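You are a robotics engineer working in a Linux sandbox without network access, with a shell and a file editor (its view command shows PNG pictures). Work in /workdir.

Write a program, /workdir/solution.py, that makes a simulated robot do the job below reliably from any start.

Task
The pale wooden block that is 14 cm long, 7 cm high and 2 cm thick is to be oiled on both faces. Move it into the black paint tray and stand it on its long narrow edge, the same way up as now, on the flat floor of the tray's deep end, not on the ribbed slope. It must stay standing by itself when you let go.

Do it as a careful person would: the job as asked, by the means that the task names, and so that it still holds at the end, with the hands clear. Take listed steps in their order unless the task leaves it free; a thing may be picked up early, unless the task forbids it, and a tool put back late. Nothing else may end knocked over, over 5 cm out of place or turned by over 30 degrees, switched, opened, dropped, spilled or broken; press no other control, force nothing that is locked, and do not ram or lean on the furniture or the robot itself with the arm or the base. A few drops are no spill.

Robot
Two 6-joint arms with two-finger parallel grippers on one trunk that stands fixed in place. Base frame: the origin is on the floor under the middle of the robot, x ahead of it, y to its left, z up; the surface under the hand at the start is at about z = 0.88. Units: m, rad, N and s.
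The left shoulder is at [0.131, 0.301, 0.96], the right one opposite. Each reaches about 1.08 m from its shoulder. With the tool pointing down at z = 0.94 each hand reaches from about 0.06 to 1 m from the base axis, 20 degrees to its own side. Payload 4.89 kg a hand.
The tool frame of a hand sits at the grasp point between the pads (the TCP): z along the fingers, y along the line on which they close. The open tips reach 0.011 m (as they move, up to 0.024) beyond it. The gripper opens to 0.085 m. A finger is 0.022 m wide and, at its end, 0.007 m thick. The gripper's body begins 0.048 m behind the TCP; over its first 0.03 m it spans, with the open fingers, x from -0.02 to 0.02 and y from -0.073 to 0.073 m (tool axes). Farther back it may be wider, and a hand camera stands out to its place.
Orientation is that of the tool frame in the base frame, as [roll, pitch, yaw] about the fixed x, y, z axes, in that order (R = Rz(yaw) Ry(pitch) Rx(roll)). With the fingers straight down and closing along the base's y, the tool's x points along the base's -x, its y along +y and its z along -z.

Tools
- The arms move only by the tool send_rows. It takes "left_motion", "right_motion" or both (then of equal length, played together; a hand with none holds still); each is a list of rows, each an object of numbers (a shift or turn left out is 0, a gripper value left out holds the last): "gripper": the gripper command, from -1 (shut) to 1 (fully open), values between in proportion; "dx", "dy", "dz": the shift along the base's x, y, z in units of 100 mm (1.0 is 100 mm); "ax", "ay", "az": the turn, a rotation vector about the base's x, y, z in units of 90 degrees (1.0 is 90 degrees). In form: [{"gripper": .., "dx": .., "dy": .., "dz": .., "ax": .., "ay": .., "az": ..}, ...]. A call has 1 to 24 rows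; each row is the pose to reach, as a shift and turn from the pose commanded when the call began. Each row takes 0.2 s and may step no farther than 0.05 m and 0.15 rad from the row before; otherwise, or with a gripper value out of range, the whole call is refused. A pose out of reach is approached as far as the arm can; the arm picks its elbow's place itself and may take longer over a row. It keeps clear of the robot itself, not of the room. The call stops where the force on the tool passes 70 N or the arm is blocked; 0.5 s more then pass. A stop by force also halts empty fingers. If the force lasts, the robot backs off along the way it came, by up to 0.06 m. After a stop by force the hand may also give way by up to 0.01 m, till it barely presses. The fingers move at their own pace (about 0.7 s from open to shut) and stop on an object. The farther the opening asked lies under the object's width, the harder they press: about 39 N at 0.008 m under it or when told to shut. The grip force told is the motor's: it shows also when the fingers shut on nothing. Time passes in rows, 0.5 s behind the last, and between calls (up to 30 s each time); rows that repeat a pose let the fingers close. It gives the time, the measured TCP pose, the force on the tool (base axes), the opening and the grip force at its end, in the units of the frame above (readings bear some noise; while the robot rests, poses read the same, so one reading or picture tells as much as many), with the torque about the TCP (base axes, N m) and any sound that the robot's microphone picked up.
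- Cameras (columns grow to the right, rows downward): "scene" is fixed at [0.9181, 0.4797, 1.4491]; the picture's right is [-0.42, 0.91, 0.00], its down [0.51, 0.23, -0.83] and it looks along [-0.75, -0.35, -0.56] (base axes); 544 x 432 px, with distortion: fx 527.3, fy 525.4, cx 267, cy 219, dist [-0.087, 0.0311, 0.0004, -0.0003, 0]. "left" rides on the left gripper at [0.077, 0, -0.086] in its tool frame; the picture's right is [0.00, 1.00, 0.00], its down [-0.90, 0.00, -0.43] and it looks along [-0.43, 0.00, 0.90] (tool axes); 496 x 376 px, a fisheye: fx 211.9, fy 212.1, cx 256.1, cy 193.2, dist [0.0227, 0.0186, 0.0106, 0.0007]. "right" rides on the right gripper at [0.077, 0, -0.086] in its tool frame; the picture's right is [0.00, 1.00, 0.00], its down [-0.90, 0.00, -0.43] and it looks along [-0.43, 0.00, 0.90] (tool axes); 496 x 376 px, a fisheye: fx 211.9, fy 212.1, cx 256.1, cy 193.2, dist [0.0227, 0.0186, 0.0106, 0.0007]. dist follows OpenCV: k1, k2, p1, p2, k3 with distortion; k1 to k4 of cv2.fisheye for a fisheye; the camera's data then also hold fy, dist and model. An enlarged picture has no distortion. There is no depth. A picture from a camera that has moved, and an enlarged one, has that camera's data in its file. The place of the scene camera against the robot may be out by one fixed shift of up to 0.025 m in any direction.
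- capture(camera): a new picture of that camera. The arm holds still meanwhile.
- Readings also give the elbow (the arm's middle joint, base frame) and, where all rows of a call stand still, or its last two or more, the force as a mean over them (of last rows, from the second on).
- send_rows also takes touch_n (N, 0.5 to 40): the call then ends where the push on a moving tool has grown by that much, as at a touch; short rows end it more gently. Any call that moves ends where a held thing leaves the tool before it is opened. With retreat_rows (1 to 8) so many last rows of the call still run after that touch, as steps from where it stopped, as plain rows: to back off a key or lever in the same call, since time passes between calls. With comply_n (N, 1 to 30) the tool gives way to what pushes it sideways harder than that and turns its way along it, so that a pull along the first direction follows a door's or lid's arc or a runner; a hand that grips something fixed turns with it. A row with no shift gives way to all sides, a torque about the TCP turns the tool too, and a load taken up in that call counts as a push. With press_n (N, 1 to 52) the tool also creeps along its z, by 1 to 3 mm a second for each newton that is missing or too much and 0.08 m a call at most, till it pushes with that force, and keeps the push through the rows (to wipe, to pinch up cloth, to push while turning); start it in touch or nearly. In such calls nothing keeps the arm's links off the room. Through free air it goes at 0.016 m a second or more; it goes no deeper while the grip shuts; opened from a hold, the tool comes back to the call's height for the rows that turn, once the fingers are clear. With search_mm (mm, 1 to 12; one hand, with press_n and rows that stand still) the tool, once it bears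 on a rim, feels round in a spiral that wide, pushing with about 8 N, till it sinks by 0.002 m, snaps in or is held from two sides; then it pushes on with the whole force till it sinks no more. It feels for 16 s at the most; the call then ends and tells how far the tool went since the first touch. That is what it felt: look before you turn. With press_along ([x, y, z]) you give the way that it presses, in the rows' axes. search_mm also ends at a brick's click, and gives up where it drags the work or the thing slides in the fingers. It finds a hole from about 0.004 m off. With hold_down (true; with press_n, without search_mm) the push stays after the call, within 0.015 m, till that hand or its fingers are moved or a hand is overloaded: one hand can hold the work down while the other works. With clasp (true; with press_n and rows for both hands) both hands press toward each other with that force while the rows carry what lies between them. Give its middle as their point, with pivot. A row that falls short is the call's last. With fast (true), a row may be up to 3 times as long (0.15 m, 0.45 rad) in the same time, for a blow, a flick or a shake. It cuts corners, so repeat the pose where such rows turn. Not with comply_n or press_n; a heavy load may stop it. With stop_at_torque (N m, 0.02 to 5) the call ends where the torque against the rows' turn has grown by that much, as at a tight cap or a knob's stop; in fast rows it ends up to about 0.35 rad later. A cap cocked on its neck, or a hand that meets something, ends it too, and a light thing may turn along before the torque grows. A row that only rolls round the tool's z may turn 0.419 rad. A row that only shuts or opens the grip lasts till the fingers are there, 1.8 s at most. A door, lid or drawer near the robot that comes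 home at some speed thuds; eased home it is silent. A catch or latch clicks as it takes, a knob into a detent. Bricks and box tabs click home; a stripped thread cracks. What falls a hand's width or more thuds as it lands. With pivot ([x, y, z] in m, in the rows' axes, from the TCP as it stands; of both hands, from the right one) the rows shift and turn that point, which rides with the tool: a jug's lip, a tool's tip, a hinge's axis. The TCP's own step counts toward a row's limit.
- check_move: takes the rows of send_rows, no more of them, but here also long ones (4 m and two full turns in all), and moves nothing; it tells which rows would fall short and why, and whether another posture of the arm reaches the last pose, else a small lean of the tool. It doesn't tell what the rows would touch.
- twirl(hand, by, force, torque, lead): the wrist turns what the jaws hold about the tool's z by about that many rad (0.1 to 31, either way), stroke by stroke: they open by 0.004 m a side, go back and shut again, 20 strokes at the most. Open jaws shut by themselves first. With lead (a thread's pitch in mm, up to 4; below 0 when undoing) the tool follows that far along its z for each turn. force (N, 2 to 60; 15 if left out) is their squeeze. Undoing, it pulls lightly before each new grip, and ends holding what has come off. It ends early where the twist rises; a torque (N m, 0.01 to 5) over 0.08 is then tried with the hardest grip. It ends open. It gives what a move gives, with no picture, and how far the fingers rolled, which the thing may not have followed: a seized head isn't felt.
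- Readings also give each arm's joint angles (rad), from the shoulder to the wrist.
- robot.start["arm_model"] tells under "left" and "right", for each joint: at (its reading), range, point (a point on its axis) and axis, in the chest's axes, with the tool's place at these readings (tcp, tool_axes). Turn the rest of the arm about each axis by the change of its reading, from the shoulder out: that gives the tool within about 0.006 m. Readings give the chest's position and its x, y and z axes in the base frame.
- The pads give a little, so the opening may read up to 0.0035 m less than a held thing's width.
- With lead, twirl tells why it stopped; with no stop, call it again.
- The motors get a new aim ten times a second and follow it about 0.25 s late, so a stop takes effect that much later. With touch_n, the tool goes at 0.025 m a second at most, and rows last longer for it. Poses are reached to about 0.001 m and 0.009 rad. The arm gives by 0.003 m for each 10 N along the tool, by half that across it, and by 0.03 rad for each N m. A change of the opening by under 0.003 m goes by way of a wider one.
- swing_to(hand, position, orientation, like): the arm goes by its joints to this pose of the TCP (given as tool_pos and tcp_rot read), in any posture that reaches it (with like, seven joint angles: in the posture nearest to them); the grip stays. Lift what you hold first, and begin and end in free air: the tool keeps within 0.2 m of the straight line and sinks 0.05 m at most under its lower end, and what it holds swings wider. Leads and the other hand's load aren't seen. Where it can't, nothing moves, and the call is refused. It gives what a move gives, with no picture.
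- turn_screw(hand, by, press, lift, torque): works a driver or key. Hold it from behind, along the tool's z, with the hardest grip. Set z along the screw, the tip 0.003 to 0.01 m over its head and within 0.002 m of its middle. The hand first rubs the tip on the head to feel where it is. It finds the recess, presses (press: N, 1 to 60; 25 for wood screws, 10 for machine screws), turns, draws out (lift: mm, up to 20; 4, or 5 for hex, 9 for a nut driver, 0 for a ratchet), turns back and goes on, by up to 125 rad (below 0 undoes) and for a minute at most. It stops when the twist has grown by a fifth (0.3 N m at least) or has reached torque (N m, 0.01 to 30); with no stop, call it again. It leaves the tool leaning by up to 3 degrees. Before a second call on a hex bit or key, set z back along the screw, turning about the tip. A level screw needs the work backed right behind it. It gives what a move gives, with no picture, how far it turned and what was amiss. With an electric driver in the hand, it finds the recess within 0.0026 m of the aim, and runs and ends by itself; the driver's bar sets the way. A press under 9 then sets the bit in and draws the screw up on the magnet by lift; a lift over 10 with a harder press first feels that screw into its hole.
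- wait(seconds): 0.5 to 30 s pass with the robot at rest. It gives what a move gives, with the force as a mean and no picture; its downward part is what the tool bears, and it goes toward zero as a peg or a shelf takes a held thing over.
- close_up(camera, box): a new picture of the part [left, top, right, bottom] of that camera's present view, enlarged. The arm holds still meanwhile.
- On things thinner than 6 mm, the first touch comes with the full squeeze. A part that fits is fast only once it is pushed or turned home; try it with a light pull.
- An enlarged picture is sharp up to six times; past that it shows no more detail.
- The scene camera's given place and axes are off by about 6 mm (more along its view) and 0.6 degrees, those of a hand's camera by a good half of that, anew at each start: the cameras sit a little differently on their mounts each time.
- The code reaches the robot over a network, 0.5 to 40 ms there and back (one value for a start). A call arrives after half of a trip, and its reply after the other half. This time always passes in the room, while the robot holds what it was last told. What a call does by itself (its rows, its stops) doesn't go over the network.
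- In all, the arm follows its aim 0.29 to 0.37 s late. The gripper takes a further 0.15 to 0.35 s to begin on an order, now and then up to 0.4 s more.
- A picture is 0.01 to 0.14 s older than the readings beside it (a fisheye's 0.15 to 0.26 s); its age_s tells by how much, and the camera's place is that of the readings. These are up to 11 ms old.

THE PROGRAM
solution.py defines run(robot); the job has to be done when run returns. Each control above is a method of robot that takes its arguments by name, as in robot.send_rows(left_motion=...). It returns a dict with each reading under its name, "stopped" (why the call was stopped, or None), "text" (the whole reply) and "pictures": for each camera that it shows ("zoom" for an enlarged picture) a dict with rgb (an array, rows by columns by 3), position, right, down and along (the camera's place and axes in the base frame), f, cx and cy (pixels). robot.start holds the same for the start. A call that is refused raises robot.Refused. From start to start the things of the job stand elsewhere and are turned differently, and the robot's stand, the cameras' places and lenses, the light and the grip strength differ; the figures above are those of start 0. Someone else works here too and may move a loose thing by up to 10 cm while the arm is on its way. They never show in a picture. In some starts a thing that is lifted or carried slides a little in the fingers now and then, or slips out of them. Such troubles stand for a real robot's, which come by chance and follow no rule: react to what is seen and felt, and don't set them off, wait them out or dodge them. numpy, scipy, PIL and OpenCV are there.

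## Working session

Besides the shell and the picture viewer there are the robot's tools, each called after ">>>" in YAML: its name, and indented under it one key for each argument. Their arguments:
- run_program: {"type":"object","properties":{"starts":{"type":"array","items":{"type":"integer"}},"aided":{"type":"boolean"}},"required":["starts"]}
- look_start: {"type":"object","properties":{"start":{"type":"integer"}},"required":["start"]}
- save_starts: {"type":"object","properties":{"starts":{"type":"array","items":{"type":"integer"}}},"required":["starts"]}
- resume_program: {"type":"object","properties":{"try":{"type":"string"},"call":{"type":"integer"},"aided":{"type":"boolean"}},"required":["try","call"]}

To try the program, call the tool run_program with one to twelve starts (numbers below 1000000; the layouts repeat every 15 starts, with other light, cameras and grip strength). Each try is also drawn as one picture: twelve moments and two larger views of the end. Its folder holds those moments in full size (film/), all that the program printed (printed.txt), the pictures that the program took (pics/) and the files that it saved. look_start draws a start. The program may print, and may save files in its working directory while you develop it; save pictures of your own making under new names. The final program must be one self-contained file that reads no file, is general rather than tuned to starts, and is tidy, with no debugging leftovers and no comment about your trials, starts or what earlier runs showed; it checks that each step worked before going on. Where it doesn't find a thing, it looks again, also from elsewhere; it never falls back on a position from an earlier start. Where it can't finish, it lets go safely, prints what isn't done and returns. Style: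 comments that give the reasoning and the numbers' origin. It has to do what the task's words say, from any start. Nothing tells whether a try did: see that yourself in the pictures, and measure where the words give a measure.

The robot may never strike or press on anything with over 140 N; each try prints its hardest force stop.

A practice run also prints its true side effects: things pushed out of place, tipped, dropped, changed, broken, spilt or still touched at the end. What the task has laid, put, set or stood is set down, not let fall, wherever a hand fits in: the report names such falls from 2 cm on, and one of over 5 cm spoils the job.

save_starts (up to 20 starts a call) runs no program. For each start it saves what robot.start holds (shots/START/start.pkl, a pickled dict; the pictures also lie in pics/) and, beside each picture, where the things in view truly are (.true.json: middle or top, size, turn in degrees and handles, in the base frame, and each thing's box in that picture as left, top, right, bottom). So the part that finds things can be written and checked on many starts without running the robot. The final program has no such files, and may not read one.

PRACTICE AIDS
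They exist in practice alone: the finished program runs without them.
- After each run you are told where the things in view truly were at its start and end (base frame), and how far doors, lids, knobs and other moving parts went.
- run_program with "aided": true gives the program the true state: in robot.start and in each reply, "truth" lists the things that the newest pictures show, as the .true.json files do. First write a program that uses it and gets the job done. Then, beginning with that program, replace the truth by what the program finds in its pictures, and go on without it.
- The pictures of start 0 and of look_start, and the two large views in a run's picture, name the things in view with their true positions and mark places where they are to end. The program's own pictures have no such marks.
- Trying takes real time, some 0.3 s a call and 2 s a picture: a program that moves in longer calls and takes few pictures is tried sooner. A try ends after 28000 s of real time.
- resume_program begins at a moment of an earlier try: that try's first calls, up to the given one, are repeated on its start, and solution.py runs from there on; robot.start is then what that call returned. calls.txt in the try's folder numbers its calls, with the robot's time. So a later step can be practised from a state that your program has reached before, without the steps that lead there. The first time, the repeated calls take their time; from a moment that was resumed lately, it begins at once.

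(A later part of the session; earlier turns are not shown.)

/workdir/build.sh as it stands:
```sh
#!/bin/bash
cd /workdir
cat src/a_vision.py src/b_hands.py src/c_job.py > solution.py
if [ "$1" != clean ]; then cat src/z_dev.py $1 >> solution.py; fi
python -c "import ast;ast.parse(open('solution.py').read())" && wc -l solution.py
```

>>> run_program:
  starts: [30,34,38,41,44]
  aided: true

```text
start 30: the program ran to its end; ended at 218 s after 124 calls; force stops 0; side effects: none; picture: runs/025_start30/film.png
truly, at the start (base frame, m): maple offcut middle [0.385, 0.424, 0.915], turned 165.0 degrees; paint tray top [0.439, 0.042, 0.884], turned -94.0 degrees; paint tray middle [0.432, -0.063, 0.912], turned -94.0 degrees; ear defenders middle [0.42, 0.65, 0.921], turned 90.0 degrees; panel with scribe moulding middle [0.72, 0.62, 0.893], turned -179.0 degrees
truly, at the end (base frame, m): maple offcut middle [0.441, 0.04, 0.919], turned -4.0 degrees; paint tray top [0.439, 0.042, 0.884], turned -94.0 degrees; paint tray middle [0.432, -0.063, 0.912], turned -94.0 degrees; hanging cleat middle [0.66, -0.5, 0.889], turned 87.0 degrees; maple end panel middle [0.72, 0.32, 0.889], turned 88.0 degrees; drawer bottom screw 4 middle [0.61, -0.797, 0.975], slid to 0.0 (shut -0.001, open 0.019)
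truly, parts that move: drawer bottom screw 4 slides from -1 (shut) to 19 (open) mm: 0 at the start, 0 to 0 on the way, 0 at the end; bench vise jaw slides from 0 (shut) to 32 (open) mm: 0 at the start, 0 to 0 on the way, 0 at the end
Setback: laid over on purpose.
FLIPPED guess
Setback: the block was picked up the wrong way round.
Done: the block stands on the floor of the tray's deep end.
TRUTH maple:[0.441, 0.04, 0.919],-4.0,t0 paint:[0.432, -0.063, 0.912],-94.0,t0

start 34: the program ran to its end; ended at 95 s after 68 calls; force stops 0; side effects: none; picture: runs/025_start34/film.png
truly, at the start (base frame, m): maple offcut middle [0.439, 0.2, 0.915], turned 109.0 degrees; paint tray top [0.381, -0.048, 0.884], turned -11.0 degrees; paint tray middle [0.484, -0.069, 0.912], turned -11.0 degrees; maple end panel middle [0.72, 0.32, 0.889], turned 88.0 degrees; ear defenders middle [0.42, 0.65, 0.921], turned 90.0 degrees; panel with scribe moulding middle [0.72, 0.62, 0.893], turned -179.0 degrees; corner glue block middle [0.9, -0.065, 0.895], turned 95.0 degrees; hanging cleat middle [0.66, -0.5, 0.889], turned 87.0 degrees
truly, at the end (base frame, m): maple offcut middle [0.382, -0.055, 0.919], turned 78.0 degrees; paint tray top [0.381, -0.048, 0.884], turned -11.0 degrees; paint tray middle [0.484, -0.069, 0.912], turned -11.0 degrees; hanging cleat middle [0.66, -0.5, 0.889], turned 87.0 degrees; drawer bottom screw 4 middle [0.61, -0.797, 0.975], slid to 0.0 (shut -0.001, open 0.019); dowel 2 middle [0.83, -0.48, 0.93], slid to 0.0 (shut -0.001, open 0.015); dowel 3 middle [0.827, -0.4, 0.93], slid to 0.0 (shut -0.001, open 0.015)
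truly, parts that move: drawer bottom screw 4 slides from -1 (shut) to 19 (open) mm: 0 at the start, 0 to 0 on the way, 0 at the end; dowel 2 slides from -1 (shut) to 15 (open) mm: 0 at the start, 0 to 0 on the way, 0 at the end; dowel 3 slides from -1 (shut) to 15 (open) mm: 0 at the start, 0 to 0 on the way, 0 at the end; dowel 1 slides from -1 (shut) to 15 (open) mm: 0 at the start, 0 to 0 on the way, 0 at the end
Setback: laid over on purpose.
Done: the block stands on the floor of the tray's deep end.
TRUTH maple:[0.382, -0.055, 0.919],78.0,t0 paint:[0.484, -0.069, 0.912],-11.0,t0

start 38: the program ran to its end; ended at 99 s after 69 calls; force stops 0; side effects: none; picture: runs/025_start38/film.png
truly, at the start (base frame, m): maple offcut middle [0.41, 0.41, 0.915], turned -82.0 degrees; paint tray top [0.49, -0.012, 0.884], turned -111.0 degrees; paint tray middle [0.453, -0.111, 0.912], turned -111.0 degrees; ear defenders middle [0.42, 0.65, 0.921], turned 90.0 degrees; panel with scribe moulding middle [0.72, 0.62, 0.893], turned -179.0 degrees; maple end panel middle [0.72, 0.32, 0.889], turned 88.0 degrees
truly, at the end (base frame, m): maple offcut middle [0.49, -0.014, 0.919], turned 159.0 degrees; paint tray top [0.49, -0.012, 0.884], turned -111.0 degrees; paint tray middle [0.453, -0.111, 0.912], turned -111.0 degrees; hanging cleat middle [0.66, -0.5, 0.889], turned 87.0 degrees; drawer bottom screw 4 middle [0.61, -0.797, 0.975], slid to 0.0 (shut -0.001, open 0.019); spring clamp middle [0.431, -0.82, 0.892], turned 160.0 degrees; maple end panel middle [0.72, 0.32, 0.889], turned 88.0 degrees; corner glue block middle [0.9, -0.083, 0.895], turned 95.0 degrees
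truly, parts that move: drawer bottom screw 4 slides from -1 (shut) to 19 (open) mm: 0 at the start, 0 to 0 on the way, 0 at the end
Setback: laid over on purpose.
Done: the block stands on the floor of the tray's deep end.
TRUTH maple:[0.49, -0.014, 0.919],159.0,t0 paint:[0.453, -0.111, 0.912],-111.0,t0

start 41: the program ran to its end; ended at 230 s after 124 calls; force stops 0; side effects: none; picture: runs/025_start41/film.png
truly, at the start (base frame, m): maple offcut middle [0.51, 0.221, 0.915], turned 148.0 degrees; paint tray top [0.53, 0.055, 0.884], turned -93.0 degrees; paint tray middle [0.525, -0.05, 0.912], turned -93.0 degrees; maple end panel middle [0.72, 0.32, 0.889], turned 88.0 degrees; ear defenders middle [0.42, 0.65, 0.921], turned 90.0 degrees; panel with scribe moulding middle [0.72, 0.62, 0.893], turned -179.0 degrees
truly, at the end (base frame, m): maple offcut middle [0.532, 0.049, 0.919], turned -3.0 degrees; paint tray top [0.53, 0.055, 0.884], turned -93.0 degrees; paint tray middle [0.525, -0.05, 0.912], turned -93.0 degrees; hanging cleat middle [0.66, -0.5, 0.889], turned 87.0 degrees; maple end panel middle [0.72, 0.32, 0.889], turned 88.0 degrees; corner glue block middle [0.843, -0.12, 0.895], turned 95.0 degrees; drawer bottom screw 4 middle [0.61, -0.797, 0.975], slid to 0.0 (shut -0.001, open 0.019); cedar shim middle [0.9, 0.2, 0.884], turned 94.0 degrees; dowel 2 middle [0.83, -0.48, 0.93], slid to 0.0 (shut -0.001, open 0.015); dowel 3 middle [0.827, -0.4, 0.93], slid to 0.0 (shut -0.001, open 0.015); dowel 1 middle [0.833, -0.56, 0.93], slid to 0.0 (shut -0.001, open 0.015); dowelled rail middle [0.83, -0.48, 0.899], turned 92.0 degrees
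truly, parts that move: brad nailer safety tip slides from 0 (shut) to 6 (open) mm: -0 at the start, -0 to -0 on the way, -0 at the end; drawer bottom screw 4 slides from -1 (shut) to 19 (open) mm: 0 at the start, 0 to 0 on the way, 0 at the end; dowel 2 slides from -1 (shut) to 15 (open) mm: 0 at the start, 0 to 0 on the way, 0 at the end; dowel 3 slides from -1 (shut) to 15 (open) mm: 0 at the start, 0 to 0 on the way, 0 at the end; dowel 1 slides from -1 (shut) to 15 (open) mm: 0 at the start, 0 to 0 on the way, 0 at the end; bench vise jaw slides from 0 (shut) to 32 (open) mm: 0 at the start, 0 to 0 on the way, 0 at the end; bench vise handle turns from 0 (shut) to 1440 (open) degrees: 0 at the start, 0 to 0 on the way, 0 at the end
Setback: laid over on purpose.
FLIPPED guess
Setback: the block was picked up the wrong way round.
Setback: the block slipped out of the fingers.
Done: the block stands on the floor of the tray's deep end.
TRUTH maple:[0.532, 0.049, 0.919],-3.0,t0 paint:[0.525, -0.05, 0.912],-93.0,t0

start 44: the program ran to its end; ended at 91 s after 69 calls; force stops 0; side effects: none; picture: runs/025_start44/film.png
truly, at the start (base frame, m): maple offcut middle [0.337, 0.386, 0.915], turned -34.0 degrees; paint tray top [0.565, -0.141, 0.884], turned 161.0 degrees; paint tray middle [0.465, -0.107, 0.912], turned 161.0 degrees; ear defenders middle [0.37, 0.65, 0.921], turned 90.0 degrees; maple end panel middle [0.67, 0.32, 0.889], turned 88.0 degrees; panel with scribe moulding middle [0.67, 0.62, 0.893], turned -179.0 degrees; corner glue block middle [0.85, -0.062, 0.895], turned 95.0 degrees; brad nailer safety tip middle [0.918, 0.102, 1.084], slid to -0.0 (shut 0.0, open 0.006); dowel 3 middle [0.777, -0.4, 0.93], slid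 to 0.0 (shut -0.001, open 0.015)
truly, at the end (base frame, m): maple offcut middle [0.553, -0.162, 0.919], turned -109.0 degrees; paint tray top [0.565, -0.141, 0.884], turned 161.0 degrees; paint tray middle [0.465, -0.107, 0.912], turned 161.0 degrees; drawer bottom screw 4 middle [0.56, -0.797, 0.975], slid to 0.0 (shut -0.001, open 0.019); dowel 3 middle [0.777, -0.4, 0.93], slid to 0.0 (shut -0.001, open 0.015); corner glue block middle [0.85, -0.062, 0.895], turned 95.0 degrees; hanging cleat middle [0.61, -0.5, 0.889], turned 87.0 degrees; dowel 2 middle [0.78, -0.48, 0.93], slid to 0.0 (shut -0.001, open 0.015); spring clamp middle [0.381, -0.82, 0.892], turned 160.0 degrees; dowelled rail middle [0.78, -0.48, 0.899], turned 92.0 degrees; dowel 1 middle [0.783, -0.56, 0.93], slid to 0.0 (shut -0.001, open 0.015)
truly, parts that move: brad nailer safety tip slides from 0 (shut) to 6 (open) mm: -0 at the start, -0 to -0 on the way, -0 at the end; dowel 3 slides from -1 (shut) to 15 (open) mm: 0 at the start, 0 to 0 on the way, 0 at the end; drawer bottom screw 4 slides from -1 (shut) to 19 (open) mm: 0 at the start, 0 to 0 on the way, 0 at the end; dowel 1 slides from -1 (shut) to 15 (open) mm: 0 at the start, 0 to 0 on the way, 0 at the end; dowel 2 slides from -1 (shut) to 15 (open) mm: 0 at the start, 0 to 0 on the way, 0 at the end; drawer bottom screw 3 slides from -1 (shut) to 19 (open) mm: 0 at the start, 0 to 0 on the way, 0 at the end
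Setback: laid over on purpose.
Done: the block stands on the floor of the tray's deep end.
TRUTH maple:[0.553, -0.162, 0.919],-109.0,t0 paint:[0.465, -0.107, 0.912],161.0,t0
```

```bash
cd /workdir && ./build.sh clean && awk 'length>120' solution.py | wc -l; grep -n -i -E "debug|truth|pickle|open\(|start [0-9]|runs/|TODO|_note" solution.py; python -m pyflakes solution.py 2>&1 | head; cmp solution.py runs/024_start233/solution.py && echo same-as-024; cp solution.py solution_v024.py
```

```text
1129 solution.py
0
python3.13: No module named pyflakes
same-as-024
```

>>> run_program:
  starts: [300,301,302,303,304,305,306,307,309,310,311,312]

```text
start 300: the program ran to its end; ended at 48 s after 39 calls; force stops 0; side effects: none; picture: runs/026_start300/film.png
truly, at the start (base frame, m): maple offcut middle [0.385, 0.424, 0.915], turned 165.0 degrees; paint tray top [0.439, 0.042, 0.884], turned -94.0 degrees; ear defenders middle [0.42, 0.65, 0.921], turned 90.0 degrees; paint tray middle [0.432, -0.063, 0.912], turned -94.0 degrees; panel with scribe moulding middle [0.72, 0.62, 0.893], turned -179.0 degrees
truly, at the end (base frame, m): maple offcut middle [0.437, 0.038, 0.919], turned 176.0 degrees; paint tray top [0.439, 0.042, 0.884], turned -94.0 degrees; paint tray middle [0.432, -0.063, 0.912], turned -94.0 degrees; hanging cleat middle [0.66, -0.5, 0.889], turned 87.0 degrees; drawer bottom screw 4 middle [0.61, -0.797, 0.975], slid to 0.0 (shut -0.001, open 0.019); maple end panel middle [0.72, 0.32, 0.889], turned 88.0 degrees
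truly, parts that move: drawer bottom screw 4 slides from -1 (shut) to 19 (open) mm: 0 at the start, 0 to 0 on the way, 0 at the end
Done: the block stands on the floor of the tray's deep end.

start 301: the program ran to its end; ended at 48 s after 38 calls; force stops 0; side effects: none; picture: runs/026_start301/film.png
truly, at the start (base frame, m): maple offcut middle [0.51, 0.253, 0.915], turned 137.0 degrees; paint tray top [0.458, -0.077, 0.884], turned 9.0 degrees; paint tray middle [0.562, -0.061, 0.912], turned 9.0 degrees; maple end panel middle [0.72, 0.32, 0.889], turned 88.0 degrees; ear defenders middle [0.42, 0.65, 0.921], turned 90.0 degrees; corner glue block middle [0.9, -0.185, 0.895], turned 95.0 degrees; panel with scribe moulding middle [0.72, 0.62, 0.893], turned -179.0 degrees; dowel 3 middle [0.827, -0.4, 0.93], slid to 0.0 (shut -0.001, open 0.015); hanging cleat middle [0.66, -0.5, 0.889], turned 87.0 degrees
truly, at the end (base frame, m): maple offcut middle [0.461, -0.082, 0.919], turned 98.0 degrees; paint tray top [0.458, -0.077, 0.884], turned 9.0 degrees; paint tray middle [0.562, -0.061, 0.912], turned 9.0 degrees; hanging cleat middle [0.66, -0.5, 0.889], turned 87.0 degrees; drawer bottom screw 4 middle [0.61, -0.797, 0.975], slid to 0.0 (shut -0.001, open 0.019); dowel 2 middle [0.83, -0.48, 0.93], slid to 0.0 (shut -0.001, open 0.015); dowel 3 middle [0.827, -0.4, 0.93], slid to 0.0 (shut -0.001, open 0.015); dowelled rail middle [0.83, -0.48, 0.899], turned 92.0 degrees
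truly, parts that move: dowel 3 slides from -1 (shut) to 15 (open) mm: 0 at the start, 0 to 0 on the way, 0 at the end; brad nailer safety tip slides from 0 (shut) to 6 (open) mm: -0 at the start, -0 to -0 on the way, -0 at the end; dowel 2 slides from -1 (shut) to 15 (open) mm: 0 at the start, 0 to 0 on the way, 0 at the end; drawer bottom screw 4 slides from -1 (shut) to 19 (open) mm: 0 at the start, 0 to 0 on the way, 0 at the end; dowel 1 slides from -1 (shut) to 15 (open) mm: 0 at the start, 0 to 0 on the way, 0 at the end
Done: the block stands on the floor of the tray's deep end.

start 302: the program ran to its end; ended at 51 s after 39 calls; force stops 0; side effects: none; picture: runs/026_start302/film.png
truly, at the start (base frame, m): maple offcut middle [0.404, 0.524, 0.915], turned -168.0 degrees; paint tray top [0.66, 0.022, 0.884], turned -101.0 degrees; paint tray middle [0.64, -0.082, 0.912], turned -101.0 degrees; ear defenders middle [0.42, 0.7, 0.921], turned 90.0 degrees; maple end panel middle [0.72, 0.37, 0.889], turned 88.0 degrees; brad nailer safety tip middle [0.968, 0.152, 1.084], slid to -0.0 (shut 0.0, open 0.006); cedar shim middle [0.9, 0.25, 0.884], turned 94.0 degrees; corner glue block middle [0.947, -0.07, 0.895], turned 95.0 degrees
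truly, at the end (base frame, m): maple offcut middle [0.659, 0.019, 0.919], turned 169.0 degrees; paint tray top [0.66, 0.022, 0.884], turned -101.0 degrees; paint tray middle [0.64, -0.082, 0.912], turned -101.0 degrees; hanging cleat middle [0.66, -0.45, 0.889], turned 87.0 degrees; drawer bottom screw 4 middle [0.61, -0.747, 0.975], slid to 0.0 (shut -0.001, open 0.019); corner glue block middle [0.947, -0.07, 0.895], turned 95.0 degrees; brad nailer safety tip middle [0.968, 0.152, 1.084], slid to -0.0 (shut 0.0, open 0.006); dowel 1 middle [0.833, -0.51, 0.93], slid to 0.0 (shut -0.001, open 0.015); cedar shim middle [0.9, 0.25, 0.884], turned 94.0 degrees; dowel 2 middle [0.83, -0.43, 0.93], slid to 0.0 (shut -0.001, open 0.015); dowel 3 middle [0.827, -0.35, 0.93], slid to 0.0 (shut -0.001, open 0.015); dowelled rail middle [0.83, -0.43, 0.899], turned 92.0 degrees; maple end panel middle [0.72, 0.37, 0.889], turned 88.0 degrees; brad nailer trigger middle [1.035, 0.164, 1.034], slid to -0.0 (shut 0.0, open 0.008); battery charger cord middle [1.053, -0.122, 0.931]; spring clamp middle [0.431, -0.77, 0.892], turned 160.0 degrees
truly, parts that move: brad nailer safety tip slides from 0 (shut) to 6 (open) mm: -0 at the start, -0 to -0 on the way, -0 at the end; dowel 3 slides from -1 (shut) to 15 (open) mm: 0 at the start, 0 to 0 on the way, 0 at the end; drawer bottom screw 4 slides from -1 (shut) to 19 (open) mm: 0 at the start, 0 to 0 on the way, 0 at the end; dowel 1 slides from -1 (shut) to 15 (open) mm: 0 at the start, 0 to 0 on the way, 0 at the end; dowel 2 slides from -1 (shut) to 15 (open) mm: 0 at the start, 0 to 0 on the way, 0 at the end; brad nailer trigger slides from 0 (shut) to 8 (open) mm: -0 at the start, -0 to -0 on the way, -0 at the end
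Done: the block stands on the floor of the tray's deep end.

start 303: the program ran to its end; ended at 49 s after 38 calls; force stops 0; side effects: none; picture: runs/026_start303/film.png
truly, at the start (base frame, m): maple offcut middle [0.544, 0.23, 0.915], turned -35.0 degrees; paint tray top [0.684, -0.08, 0.884], turned -176.0 degrees; paint tray middle [0.579, -0.087, 0.912], turned -176.0 degrees; maple end panel middle [0.77, 0.32, 0.889], turned 88.0 degrees; ear defenders middle [0.47, 0.65, 0.921], turned 90.0 degrees; panel with scribe moulding middle [0.77, 0.62, 0.893], turned -179.0 degrees
truly, at the end (base frame, m): maple offcut middle [0.674, -0.079, 0.919], turned -86.0 degrees; paint tray top [0.684, -0.08, 0.884], turned -176.0 degrees; paint tray middle [0.579, -0.087, 0.912], turned -176.0 degrees; corner glue block middle [0.95, -0.066, 0.895], turned 95.0 degrees; hanging cleat middle [0.71, -0.5, 0.889], turned 87.0 degrees; drawer bottom screw 4 middle [0.66, -0.797, 0.975], slid to 0.0 (shut -0.001, open 0.019); dowel 3 middle [0.877, -0.4, 0.93], slid to 0.0 (shut -0.001, open 0.015); dowel 2 middle [0.88, -0.48, 0.93], slid to 0.0 (shut -0.001, open 0.015); dowel 1 middle [0.883, -0.56, 0.93], slid to 0.0 (shut -0.001, open 0.015); cedar shim middle [0.95, 0.2, 0.884], turned 94.0 degrees; dowelled rail middle [0.88, -0.48, 0.899], turned 92.0 degrees; maple end panel middle [0.77, 0.32, 0.889], turned 88.0 degrees; spring clamp middle [0.481, -0.82, 0.892], turned 160.0 degrees
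truly, parts that move: drawer bottom screw 4 slides from -1 (shut) to 19 (open) mm: 0 at the start, 0 to 0 on the way, 0 at the end; dowel 2 slides from -1 (shut) to 15 (open) mm: 0 at the start, 0 to 0 on the way, 0 at the end; dowel 1 slides from -1 (shut) to 15 (open) mm: 0 at the start, 0 to 0 on the way, 0 at the end; dowel 3 slides from -1 (shut) to 15 (open) mm: 0 at the start, 0 to 0 on the way, 0 at the end
Done: the block stands on the floor of the tray's deep end.

start 304: the program ran to its end; ended at 46 s after 38 calls; force stops 0; side effects: none; picture: runs/026_start304/film.png
truly, at the start (base frame, m): maple offcut middle [0.439, 0.2, 0.915], turned 109.0 degrees; paint tray top [0.381, -0.048, 0.884], turned -11.0 degrees; paint tray middle [0.484, -0.069, 0.912], turned -11.0 degrees; maple end panel middle [0.72, 0.32, 0.889], turned 88.0 degrees; ear defenders middle [0.42, 0.65, 0.921], turned 90.0 degrees; panel with scribe moulding middle [0.72, 0.62, 0.893], turned -179.0 degrees; dowel 3 middle [0.827, -0.4, 0.93], slid to 0.0 (shut -0.001, open 0.015)
truly, at the end (base frame, m): maple offcut middle [0.382, -0.055, 0.919], turned 77.0 degrees; paint tray top [0.381, -0.048, 0.884], turned -11.0 degrees; paint tray middle [0.484, -0.069, 0.912], turned -11.0 degrees; hanging cleat middle [0.66, -0.5, 0.889], turned 87.0 degrees; drawer bottom screw 4 middle [0.61, -0.797, 0.975], slid to 0.0 (shut -0.001, open 0.019); dowel 2 middle [0.83, -0.48, 0.93], slid to 0.0 (shut -0.001, open 0.015)
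truly, parts that move: dowel 3 slides from -1 (shut) to 15 (open) mm: 0 at the start, 0 to 0 on the way, 0 at the end; drawer bottom screw 4 slides from -1 (shut) to 19 (open) mm: 0 at the start, 0 to 0 on the way, 0 at the end; dowel 2 slides from -1 (shut) to 15 (open) mm: 0 at the start, 0 to 0 on the way, 0 at the end; dowel 1 slides from -1 (shut) to 15 (open) mm: 0 at the start, 0 to 0 on the way, 0 at the end
Done: the block stands on the floor of the tray's deep end.

start 305: the program ran to its end; ended at 50 s after 39 calls; force stops 0; side effects: none; picture: runs/026_start305/film.png
truly, at the start (base frame, m): maple offcut middle [0.374, 0.241, 0.915], turned -9.0 degrees; paint tray top [0.619, -0.21, 0.884], turned 92.0 degrees; maple end panel middle [0.67, 0.27, 0.889], turned 88.0 degrees; dowel 3 middle [0.777, -0.45, 0.93], slid to 0.0 (shut -0.001, open 0.015); paint tray middle [0.616, -0.105, 0.912], turned 92.0 degrees; corner glue block middle [0.85, -0.225, 0.895], turned 95.0 degrees; dowel 2 middle [0.78, -0.53, 0.93], slid to 0.0 (shut -0.001, open 0.015); hanging cleat middle [0.61, -0.55, 0.889], turned 87.0 degrees; dowelled rail middle [0.78, -0.53, 0.899], turned 92.0 degrees; panel with scribe moulding middle [0.67, 0.57, 0.893], turned -179.0 degrees; dowel 1 middle [0.783, -0.61, 0.93], slid to 0.0 (shut -0.001, open 0.015); battery charger cord middle [1.003, -0.222, 0.931]; ear defenders middle [0.37, 0.6, 0.921], turned 90.0 degrees; cedar shim middle [0.85, 0.15, 0.884], turned 94.0 degrees; battery pack middle [1.04, -0.4, 0.954], turned -90.0 degrees; brad nailer safety tip middle [0.918, 0.052, 1.084], slid to -0.0 (shut 0.0, open 0.006)
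truly, at the end (base frame, m): maple offcut middle [0.618, -0.208, 0.919], turned 1.0 degrees; paint tray top [0.619, -0.21, 0.884], turned 92.0 degrees; paint tray middle [0.616, -0.105, 0.912], turned 92.0 degrees; corner glue block middle [0.85, -0.225, 0.895], turned 95.0 degrees; dowel 3 middle [0.777, -0.45, 0.93], slid to 0.0 (shut -0.001, open 0.015); drawer bottom screw 4 middle [0.56, -0.847, 0.975], slid to 0.0 (shut -0.001, open 0.019); hanging cleat middle [0.61, -0.55, 0.889], turned 87.0 degrees; dowel 1 middle [0.783, -0.61, 0.93], slid to 0.0 (shut -0.001, open 0.015); dowel 2 middle [0.78, -0.53, 0.93], slid to 0.0 (shut -0.001, open 0.015); drawer bottom screw 3 middle [0.765, -0.833, 0.975], slid to 0.0 (shut -0.001, open 0.019); dowelled rail middle [0.78, -0.53, 0.899], turned 92.0 degrees; brad nailer safety tip middle [0.918, 0.052, 1.084], slid to -0.0 (shut 0.0, open 0.006); battery charger cord middle [1.003, -0.222, 0.931]; flat carpenter pencil middle [0.85, -0.73, 0.883], turned 160.0 degrees; upturned drawer box middle [0.67, -0.95, 0.924], turned 94.0 degrees; glue gun trigger middle [0.994, -0.687, 1.034], slid to -0.0 (shut 0.0, open 0.008)
truly, parts that move: dowel 3 slides from -1 (shut) to 15 (open) mm: 0 at the start, 0 to 0 on the way, 0 at the end; dowel 2 slides from -1 (shut) to 15 (open) mm: 0 at the start, 0 to 0 on the way, 0 at the end; dowel 1 slides from -1 (shut) to 15 (open) mm: 0 at the start, 0 to 0 on the way, 0 at the end; brad nailer safety tip slides from 0 (shut) to 6 (open) mm: -0 at the start, -0 to -0 on the way, -0 at the end; brad nailer trigger slides from 0 (shut) to 8 (open) mm: -0 at the start, -0 to -0 on the way, -0 at the end; glue gun trigger slides from 0 (shut) to 8 (open) mm: -0 at the start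, -0 to -0 on the way, -0 at the end; cordless driver chuck turns from 0 (shut) to 360 (open) degrees: -0 at the start, -0 to -0 on the way, -0 at the end; drawer bottom screw 4 slides from -1 (shut) to 19 (open) mm: 0 at the start, 0 to 0 on the way, 0 at the end
Done: the block stands on the floor of the tray's deep end.

start 306: the program ran to its end; ended at 77 s after 57 calls; force stops 0; side effects: none; picture: runs/026_start306/film.png
truly, at the start (base frame, m): maple offcut middle [0.414, 0.326, 0.915], turned -163.0 degrees; paint tray top [0.433, -0.013, 0.884], turned -65.0 degrees; ear defenders middle [0.42, 0.65, 0.921], turned 90.0 degrees; dowel 3 middle [0.827, -0.4, 0.93], slid to 0.0 (shut -0.001, open 0.015); hanging cleat middle [0.66, -0.5, 0.889], turned 87.0 degrees; paint tray middle [0.477, -0.109, 0.912], turned -65.0 degrees; panel with scribe moulding middle [0.72, 0.62, 0.893], turned -179.0 degrees; dowelled rail middle [0.83, -0.48, 0.899], turned 92.0 degrees; corner glue block middle [0.9, -0.177, 0.895], turned 95.0 degrees; dowel 1 middle [0.833, -0.56, 0.93], slid to 0.0 (shut -0.001, open 0.015); maple end panel middle [0.72, 0.32, 0.889], turned 88.0 degrees; bench vise jaw middle [0.72, 0.907, 0.963], slid to 0.0 (shut 0.0, open 0.032); battery charger cord middle [1.053, -0.172, 0.931]
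truly, at the end (base frame, m): maple offcut middle [0.422, -0.023, 0.919], turned -155.0 degrees; paint tray top [0.433, -0.013, 0.884], turned -65.0 degrees; paint tray middle [0.477, -0.109, 0.912], turned -65.0 degrees; hanging cleat middle [0.66, -0.5, 0.889], turned 87.0 degrees; drawer bottom screw 4 middle [0.61, -0.797, 0.975], slid to 0.0 (shut -0.001, open 0.019); spring clamp middle [0.431, -0.82, 0.892], turned 160.0 degrees; dowel 2 middle [0.83, -0.48, 0.93], slid to 0.0 (shut -0.001, open 0.015); dowel 1 middle [0.833, -0.56, 0.93], slid to 0.0 (shut -0.001, open 0.015)
truly, parts that move: dowel 3 slides from -1 (shut) to 15 (open) mm: 0 at the start, 0 to 0 on the way, 0 at the end; dowel 1 slides from -1 (shut) to 15 (open) mm: 0 at the start, 0 to 0 on the way, 0 at the end; bench vise jaw slides from 0 (shut) to 32 (open) mm: 0 at the start, 0 to 0 on the way, 0 at the end; drawer bottom screw 4 slides from -1 (shut) to 19 (open) mm: 0 at the start, 0 to 0 on the way, 0 at the end; dowel 2 slides from -1 (shut) to 15 (open) mm: 0 at the start, 0 to 0 on the way, 0 at the end
Setback: the block slipped out of the fingers.
Done: the block stands on the floor of the tray's deep end.

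start 307: the program ran to its end; ended at 50 s after 39 calls; force stops 0; side effects: none; picture: runs/026_start307/film.png
truly, at the start (base frame, m): maple offcut middle [0.372, 0.253, 0.915], turned -29.0 degrees; paint tray top [0.49, -0.167, 0.884], turned 30.0 degrees; paint tray middle [0.582, -0.115, 0.912], turned 30.0 degrees; dowel 3 middle [0.827, -0.4, 0.93], slid to 0.0 (shut -0.001, open 0.015); hanging cleat middle [0.66, -0.5, 0.889], turned 87.0 degrees; dowel 2 middle [0.83, -0.48, 0.93], slid to 0.0 (shut -0.001, open 0.015); corner glue block middle [0.855, -0.12, 0.895], turned 95.0 degrees; maple end panel middle [0.72, 0.32, 0.889], turned 88.0 degrees; dowelled rail middle [0.83, -0.48, 0.899], turned 92.0 degrees; dowel 1 middle [0.833, -0.56, 0.93], slid to 0.0 (shut -0.001, open 0.015); battery charger cord middle [1.053, -0.172, 0.931]; cedar shim middle [0.9, 0.2, 0.884], turned 94.0 degrees
truly, at the end (base frame, m): maple offcut middle [0.496, -0.172, 0.919], turned -61.0 degrees; paint tray top [0.49, -0.167, 0.884], turned 30.0 degrees; paint tray middle [0.582, -0.115, 0.912], turned 30.0 degrees; drawer bottom screw 4 middle [0.61, -0.797, 0.975], slid to 0.0 (shut -0.001, open 0.019); hanging cleat middle [0.66, -0.5, 0.889], turned 87.0 degrees; dowel 1 middle [0.833, -0.56, 0.93], slid to 0.0 (shut -0.001, open 0.015); dowel 2 middle [0.83, -0.48, 0.93], slid to 0.0 (shut -0.001, open 0.015); corner glue block middle [0.855, -0.12, 0.895], turned 95.0 degrees; dowelled rail middle [0.83, -0.48, 0.899], turned 92.0 degrees; dowel 3 middle [0.827, -0.4, 0.93], slid to 0.0 (shut -0.001, open 0.015); spring clamp middle [0.431, -0.82, 0.892], turned 160.0 degrees; upturned drawer box middle [0.72, -0.9,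 0.924], turned 94.0 degrees
truly, parts that move: dowel 3 slides from -1 (shut) to 15 (open) mm: 0 at the start, 0 to 0 on the way, 0 at the end; dowel 2 slides from -1 (shut) to 15 (open) mm: 0 at the start, 0 to 0 on the way, 0 at the end; dowel 1 slides from -1 (shut) to 15 (open) mm: 0 at the start, 0 to 0 on the way, 0 at the end; brad nailer safety tip slides from 0 (shut) to 6 (open) mm: -0 at the start, -0 to -0 on the way, -0 at the end; drawer bottom screw 4 slides from -1 (shut) to 19 (open) mm: 0 at the start, 0 to 0 on the way, 0 at the end; drawer bottom screw 3 slides from -1 (shut) to 19 (open) mm: 0 at the start, 0 to 0 on the way, 0 at the end
Done: the block stands on the floor of the tray's deep end.

start 309: the program ran to its end; ended at 52 s after 41 calls; force stops 0; side effects: none; picture: runs/026_start309/film.png
truly, at the start (base frame, m): maple offcut middle [0.379, 0.221, 0.915], turned 43.0 degrees; paint tray top [0.394, -0.157, 0.884], turned 3.0 degrees; paint tray middle [0.499, -0.152, 0.913], turned 3.0 degrees; maple end panel middle [0.72, 0.32, 0.889], turned 88.0 degrees; dowel 3 middle [0.827, -0.4, 0.93], slid to 0.0 (shut -0.001, open 0.015); hanging cleat middle [0.66, -0.5, 0.889], turned 87.0 degrees; corner glue block middle [0.9, -0.051, 0.895], turned 95.0 degrees
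truly, at the end (base frame, m): maple offcut middle [0.398, -0.158, 0.919], turned 93.0 degrees; paint tray top [0.394, -0.157, 0.884], turned 3.0 degrees; paint tray middle [0.499, -0.152, 0.912], turned 3.0 degrees; drawer bottom screw 4 middle [0.61, -0.797, 0.975], slid to 0.0 (shut -0.001, open 0.019); hanging cleat middle [0.66, -0.5, 0.889], turned 87.0 degrees; spring clamp middle [0.431, -0.82, 0.892], turned 160.0 degrees; dowel 1 middle [0.833, -0.56, 0.93], slid to 0.0 (shut -0.001, open 0.015); dowel 2 middle [0.83, -0.48, 0.93], slid to 0.0 (shut -0.001, open 0.015)
truly, parts that move: dowel 3 slides from -1 (shut) to 15 (open) mm: 0 at the start, 0 to 0 on the way, 0 at the end; drawer bottom screw 4 slides from -1 (shut) to 19 (open) mm: 0 at the start, 0 to 0 on the way, 0 at the end; dowel 1 slides from -1 (shut) to 15 (open) mm: 0 at the start, 0 to 0 on the way, 0 at the end; dowel 2 slides from -1 (shut) to 15 (open) mm: 0 at the start, 0 to 0 on the way, 0 at the end
Done: the block stands on the floor of the tray's deep end.

start 310: the program ran to its end; ended at 50 s after 39 calls; force stops 0; side effects: none; picture: runs/026_start310/film.png
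truly, at the start (base frame, m): maple offcut middle [0.547, 0.128, 0.915], turned 137.0 degrees; paint tray top [0.456, -0.253, 0.884], turned 89.0 degrees; paint tray middle [0.457, -0.148, 0.913], turned 89.0 degrees; maple end panel middle [0.77, 0.27, 0.889], turned 88.0 degrees; hanging cleat middle [0.71, -0.55, 0.889], turned 87.0 degrees
truly, at the end (base frame, m): maple offcut middle [0.456, -0.252, 0.919], turned 179.0 degrees; paint tray top [0.456, -0.253, 0.884], turned 89.0 degrees; paint tray middle [0.457, -0.148, 0.912], turned 89.0 degrees; spring clamp middle [0.481, -0.87, 0.892], turned 160.0 degrees; hanging cleat middle [0.71, -0.55, 0.889], turned 87.0 degrees; corner glue block middle [0.835, -0.17, 0.895], turned 95.0 degrees
truly, parts that move: drawer bottom screw 4 slides from -1 (shut) to 19 (open) mm: 0 at the start, 0 to 0 on the way, 0 at the end
Done: the block stands on the floor of the tray's deep end.

start 311: the program ran to its end; ended at 45 s after 38 calls; force stops 0; side effects: none; picture: runs/026_start311/film.png
truly, at the start (base frame, m): maple offcut middle [0.51, 0.221, 0.915], turned 148.0 degrees; paint tray top [0.53, 0.055, 0.884], turned -93.0 degrees; paint tray middle [0.525, -0.05, 0.912], turned -93.0 degrees; ear defenders middle [0.42, 0.65, 0.921], turned 90.0 degrees; panel with scribe moulding middle [0.72, 0.62, 0.893], turned -179.0 degrees; maple end panel middle [0.72, 0.32, 0.889], turned 88.0 degrees; corner glue block middle [0.843, -0.12, 0.895], turned 95.0 degrees; bench vise jaw middle [0.72, 0.907, 0.963], slid to 0.0 (shut 0.0, open 0.032)
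truly, at the end (base frame, m): maple offcut middle [0.53, 0.051, 0.919], turned 177.0 degrees; paint tray top [0.53, 0.055, 0.884], turned -93.0 degrees; paint tray middle [0.525, -0.05, 0.912], turned -93.0 degrees; hanging cleat middle [0.66, -0.5, 0.889], turned 87.0 degrees; maple end panel middle [0.72, 0.32, 0.889], turned 88.0 degrees; corner glue block middle [0.843, -0.12, 0.895], turned 95.0 degrees; drawer bottom screw 4 middle [0.61, -0.797, 0.975], slid to 0.0 (shut -0.001, open 0.019); dowel 2 middle [0.83, -0.48, 0.93], slid to 0.0 (shut -0.001, open 0.015); dowel 3 middle [0.827, -0.4, 0.93], slid to 0.0 (shut -0.001, open 0.015); dowel 1 middle [0.833, -0.56, 0.93], slid to 0.0 (shut -0.001, open 0.015); cedar shim middle [0.9, 0.2, 0.884], turned 94.0 degrees; dowelled rail middle [0.83, -0.48, 0.899], turned 92.0 degrees
truly, parts that move: bench vise jaw slides from 0 (shut) to 32 (open) mm: 0 at the start, 0 to 0 on the way, 0 at the end; brad nailer safety tip slides from 0 (shut) to 6 (open) mm: -0 at the start, -0 to -0 on the way, -0 at the end; drawer bottom screw 4 slides from -1 (shut) to 19 (open) mm: 0 at the start, 0 to 0 on the way, 0 at the end; dowel 2 slides from -1 (shut) to 15 (open) mm: 0 at the start, 0 to 0 on the way, 0 at the end; dowel 3 slides from -1 (shut) to 15 (open) mm: 0 at the start, 0 to 0 on the way, 0 at the end; dowel 1 slides from -1 (shut) to 15 (open) mm: 0 at the start, 0 to 0 on the way, 0 at the end
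Done: the block stands on the floor of the tray's deep end.

start 312: the program ran to its end; ended at 53 s after 39 calls; force stops 0; side effects: none; picture: runs/026_start312/film.png
truly, at the start (base frame, m): maple offcut middle [0.516, 0.419, 0.915], turned 46.0 degrees; paint tray top [0.604, -0.104, 0.884], turned -7.0 degrees; paint tray middle [0.709, -0.117, 0.912], turned -7.0 degrees; ear defenders middle [0.47, 0.7, 0.921], turned 90.0 degrees; maple end panel middle [0.77, 0.37, 0.889], turned 88.0 degrees; panel with scribe moulding middle [0.77, 0.67, 0.893], turned -179.0 degrees; hanging cleat middle [0.71, -0.45, 0.889], turned 87.0 degrees
truly, at the end (base frame, m): maple offcut middle [0.606, -0.117, 0.919], turned 85.0 degrees; paint tray top [0.604, -0.104, 0.884], turned -7.0 degrees; paint tray middle [0.709, -0.117, 0.912], turned -7.0 degrees; drawer bottom screw 4 middle [0.66, -0.747, 0.975], slid to 0.0 (shut -0.001, open 0.019); hanging cleat middle [0.71, -0.45, 0.889], turned 87.0 degrees; corner glue block middle [0.95, -0.103, 0.895], turned 95.0 degrees; dowel 3 middle [0.877, -0.35, 0.93], slid to 0.0 (shut -0.001, open 0.015); dowel 1 middle [0.883, -0.51, 0.93], slid to 0.0 (shut -0.001, open 0.015); dowel 2 middle [0.88, -0.43, 0.93], slid to 0.0 (shut -0.001, open 0.015); spring clamp middle [0.481, -0.77, 0.892], turned 160.0 degrees; dowelled rail middle [0.88, -0.43, 0.899], turned 92.0 degrees; upturned drawer box middle [0.77, -0.85, 0.924], turned 94.0 degrees
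truly, parts that move: dowel 3 slides from -1 (shut) to 15 (open) mm: 0 at the start, 0 to 0 on the way, 0 at the end; dowel 2 slides from -1 (shut) to 15 (open) mm: 0 at the start, 0 to 0 on the way, 0 at the end; brad nailer safety tip slides from 0 (shut) to 6 (open) mm: -0 at the start, -0 to -0 on the way, -0 at the end; drawer bottom screw 4 slides from -1 (shut) to 19 (open) mm: 0 at the start, 0 to 0 on the way, 0 at the end; dowel 1 slides from -1 (shut) to 15 (open) mm: 0 at the start, 0 to 0 on the way, 0 at the end
Done: the block stands on the floor of the tray's deep end.
```

View /workdir/runs/026_start306/film.png

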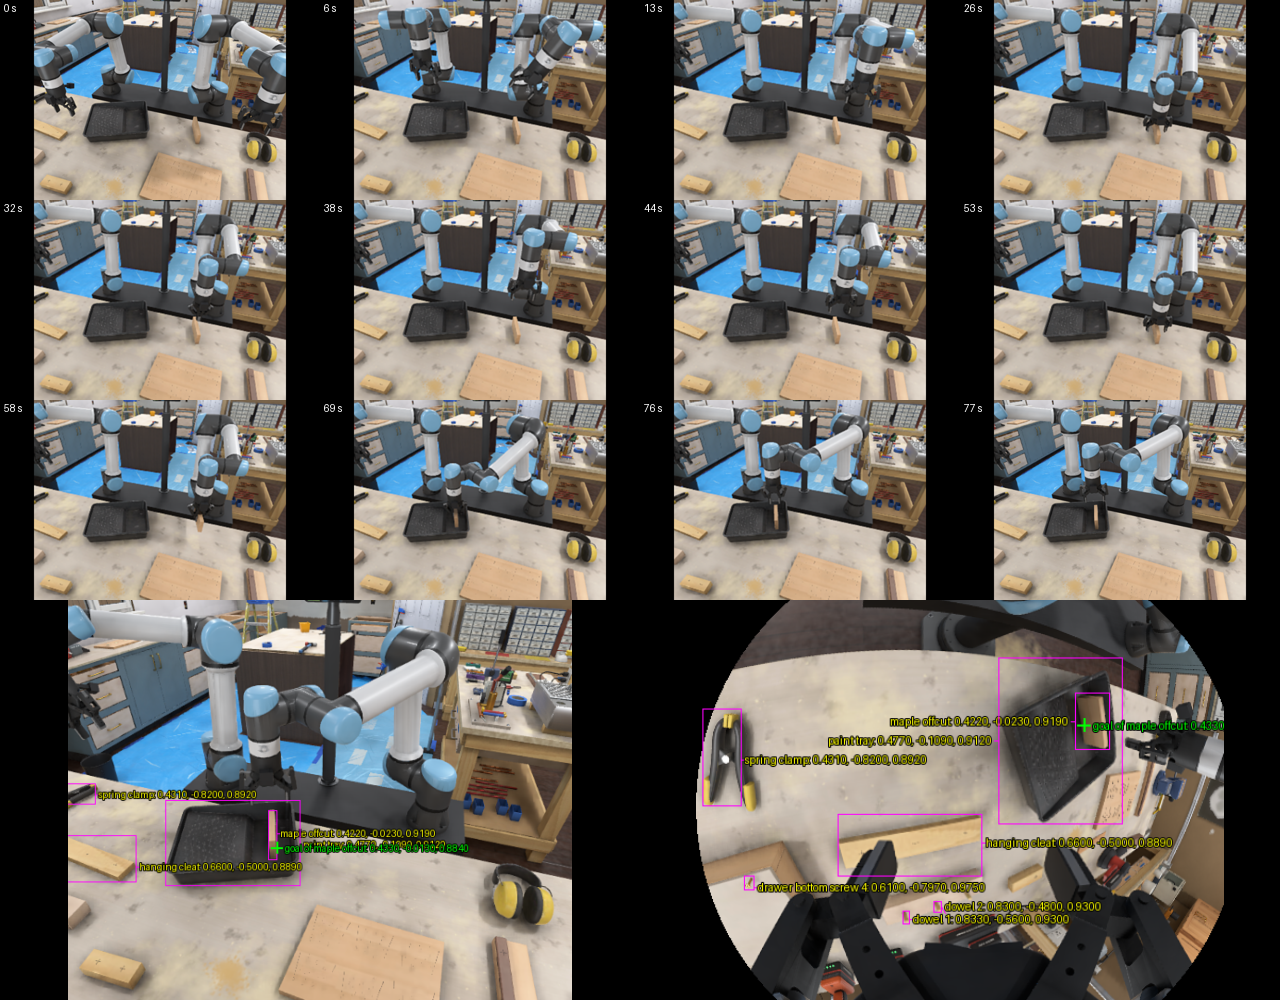

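>>> run_program:
  starts: [313,314,328]

```text
start 313: the program ran to its end; ended at 53 s after 39 calls; force stops 0; side effects: none; picture: runs/027_start313/film.png
truly, at the start (base frame, m): maple offcut middle [0.476, 0.364, 0.915], turned -108.0 degrees; paint tray top [0.466, -0.162, 0.884], turned 21.0 degrees; paint tray middle [0.565, -0.125, 0.912], turned 21.0 degrees; ear defenders middle [0.47, 0.65, 0.921], turned 90.0 degrees; panel with scribe moulding middle [0.77, 0.62, 0.893], turned -179.0 degrees; maple end panel middle [0.77, 0.32, 0.889], turned 88.0 degrees
truly, at the end (base frame, m): maple offcut middle [0.469, -0.166, 0.919], turned 109.0 degrees; paint tray top [0.466, -0.162, 0.884], turned 21.0 degrees; paint tray middle [0.565, -0.125, 0.912], turned 21.0 degrees; drawer bottom screw 4 middle [0.66, -0.797, 0.975], slid to 0.0 (shut -0.001, open 0.019); hanging cleat middle [0.71, -0.5, 0.889], turned 87.0 degrees; spring clamp middle [0.481, -0.82, 0.892], turned 160.0 degrees; dowel 1 middle [0.883, -0.56, 0.93], slid to 0.0 (shut -0.001, open 0.015); dowel 2 middle [0.88, -0.48, 0.93], slid to 0.0 (shut -0.001, open 0.015); corner glue block middle [0.865, -0.12, 0.895], turned 95.0 degrees; dowelled rail middle [0.88, -0.48, 0.899], turned 92.0 degrees
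truly, parts that move: drawer bottom screw 4 slides from -1 (shut) to 19 (open) mm: 0 at the start, 0 to 0 on the way, 0 at the end; dowel 1 slides from -1 (shut) to 15 (open) mm: 0 at the start, 0 to 0 on the way, 0 at the end; dowel 2 slides from -1 (shut) to 15 (open) mm: 0 at the start, 0 to 0 on the way, 0 at the end; dowel 3 slides from -1 (shut) to 15 (open) mm: 0 at the start, 0 to 0 on the way, 0 at the end
Done: the block stands on the floor of the tray's deep end.

start 314: the program ran to its end; ended at 53 s after 39 calls; force stops 0; side effects: none; picture: runs/027_start314/film.png
truly, at the start (base frame, m): maple offcut middle [0.337, 0.386, 0.915], turned -34.0 degrees; paint tray top [0.565, -0.141, 0.884], turned 161.0 degrees; paint tray middle [0.465, -0.107, 0.912], turned 161.0 degrees; ear defenders middle [0.37, 0.65, 0.921], turned 90.0 degrees; maple end panel middle [0.67, 0.32, 0.889], turned 88.0 degrees; panel with scribe moulding middle [0.67, 0.62, 0.893], turned -179.0 degrees; corner glue block middle [0.85, -0.062, 0.895], turned 95.0 degrees
truly, at the end (base frame, m): maple offcut middle [0.561, -0.138, 0.919], turned -109.0 degrees; paint tray top [0.565, -0.141, 0.884], turned 161.0 degrees; paint tray middle [0.465, -0.107, 0.912], turned 161.0 degrees; corner glue block middle [0.85, -0.062, 0.895], turned 95.0 degrees; drawer bottom screw 4 middle [0.56, -0.797, 0.975], slid to 0.0 (shut -0.001, open 0.019); hanging cleat middle [0.61, -0.5, 0.889], turned 87.0 degrees; dowel 3 middle [0.777, -0.4, 0.93], slid to 0.0 (shut -0.001, open 0.015); spring clamp middle [0.381, -0.82, 0.892], turned 160.0 degrees; dowel 2 middle [0.78, -0.48, 0.93], slid to 0.0 (shut -0.001, open 0.015); dowel 1 middle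 [0.783, -0.56, 0.93], slid to 0.0 (shut -0.001, open 0.015); dowelled rail middle [0.78, -0.48, 0.899], turned 92.0 degrees
truly, parts that move: drawer bottom screw 4 slides from -1 (shut) to 19 (open) mm: 0 at the start, 0 to 0 on the way, 0 at the end; dowel 2 slides from -1 (shut) to 15 (open) mm: 0 at the start, 0 to 0 on the way, 0 at the end; dowel 1 slides from -1 (shut) to 15 (open) mm: 0 at the start, 0 to 0 on the way, 0 at the end; dowel 3 slides from -1 (shut) to 15 (open) mm: 0 at the start, 0 to 0 on the way, 0 at the end; drawer bottom screw 3 slides from -1 (shut) to 19 (open) mm: 0 at the start, 0 to 0 on the way, 0 at the end; brad nailer safety tip slides from 0 (shut) to 6 (open) mm: -0 at the start, -0 to -0 on the way, -0 at the end
Done: the block stands on the floor of the tray's deep end.

start 328: the program ran to its end; ended at 53 s after 39 calls; force stops 0; side effects: none; picture: runs/027_start328/film.png
truly, at the start (base frame, m): maple offcut middle [0.476, 0.364, 0.915], turned -108.0 degrees; paint tray top [0.466, -0.162, 0.884], turned 21.0 degrees; paint tray middle [0.565, -0.125, 0.912], turned 21.0 degrees; maple end panel middle [0.77, 0.32, 0.889], turned 88.0 degrees; panel with scribe moulding middle [0.77, 0.62, 0.893], turned -179.0 degrees; ear defenders middle [0.47, 0.65, 0.921], turned 90.0 degrees; cedar shim middle [0.95, 0.2, 0.884], turned 94.0 degrees
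truly, at the end (base frame, m): maple offcut middle [0.464, -0.172, 0.919], turned 111.0 degrees; paint tray top [0.466, -0.162, 0.884], turned 21.0 degrees; paint tray middle [0.565, -0.125, 0.912], turned 21.0 degrees; drawer bottom screw 4 middle [0.66, -0.797, 0.975], slid to 0.0 (shut -0.001, open 0.019); hanging cleat middle [0.71, -0.5, 0.889], turned 87.0 degrees; spring clamp middle [0.481, -0.82, 0.892], turned 160.0 degrees; dowel 1 middle [0.883, -0.56, 0.93], slid to 0.0 (shut -0.001, open 0.015); dowel 2 middle [0.88, -0.48, 0.93], slid to 0.0 (shut -0.001, open 0.015); corner glue block middle [0.865, -0.12, 0.895], turned 95.0 degrees; dowelled rail middle [0.88, -0.48, 0.899], turned 92.0 degrees
truly, parts that move: drawer bottom screw 4 slides from -1 (shut) to 19 (open) mm: 0 at the start, 0 to 0 on the way, 0 at the end; dowel 1 slides from -1 (shut) to 15 (open) mm: 0 at the start, 0 to 0 on the way, 0 at the end; dowel 2 slides from -1 (shut) to 15 (open) mm: 0 at the start, 0 to 0 on the way, 0 at the end; dowel 3 slides from -1 (shut) to 15 (open) mm: 0 at the start, 0 to 0 on the way, 0 at the end
Done: the block stands on the floor of the tray's deep end.
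```

```bash
cd /workdir && cmp solution.py runs/027_start328/solution.py && cmp solution.py runs/026_start300/solution.py && cmp solution.py runs/024_start233/solution.py && echo "identical to the tested file"; grep -c Setback runs/024_*/printed.txt runs/026_*/printed.txt runs/027_*/printed.txt | grep -v ':0'; grep -h Setback runs/024_*/printed.txt runs/026_*/printed.txt runs/027_*/printed.txt | sort | uniq -c; tail -22 solution.py
```

```text
identical to the tested file
runs/024_start203/printed.txt:1
runs/024_start233/printed.txt:1
runs/024_start248/printed.txt:4
runs/024_start278/printed.txt:1
runs/026_start306/printed.txt:1
      8 Setback: the block slipped out of the fingers.
        self.place()
        self.check_result(hand)


def run(robot):
    job = Job(robot)
    for _ in range(ATTEMPTS):
        try:
            job.clear_hands()
            job.attempt()
        except Trouble as trouble:
            print(f"Setback: {trouble}.")
        else:
            print("Done: the block stands on the floor of the tray's deep end.")
            return
    try:
        job.clear_hands()
        if job.holder:
            job.park()
    except Trouble as trouble:
        print(f"The hands couldn't be cleared: {trouble}.")
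    print("Not done: the block doesn't stand in the tray's deep end.")
```

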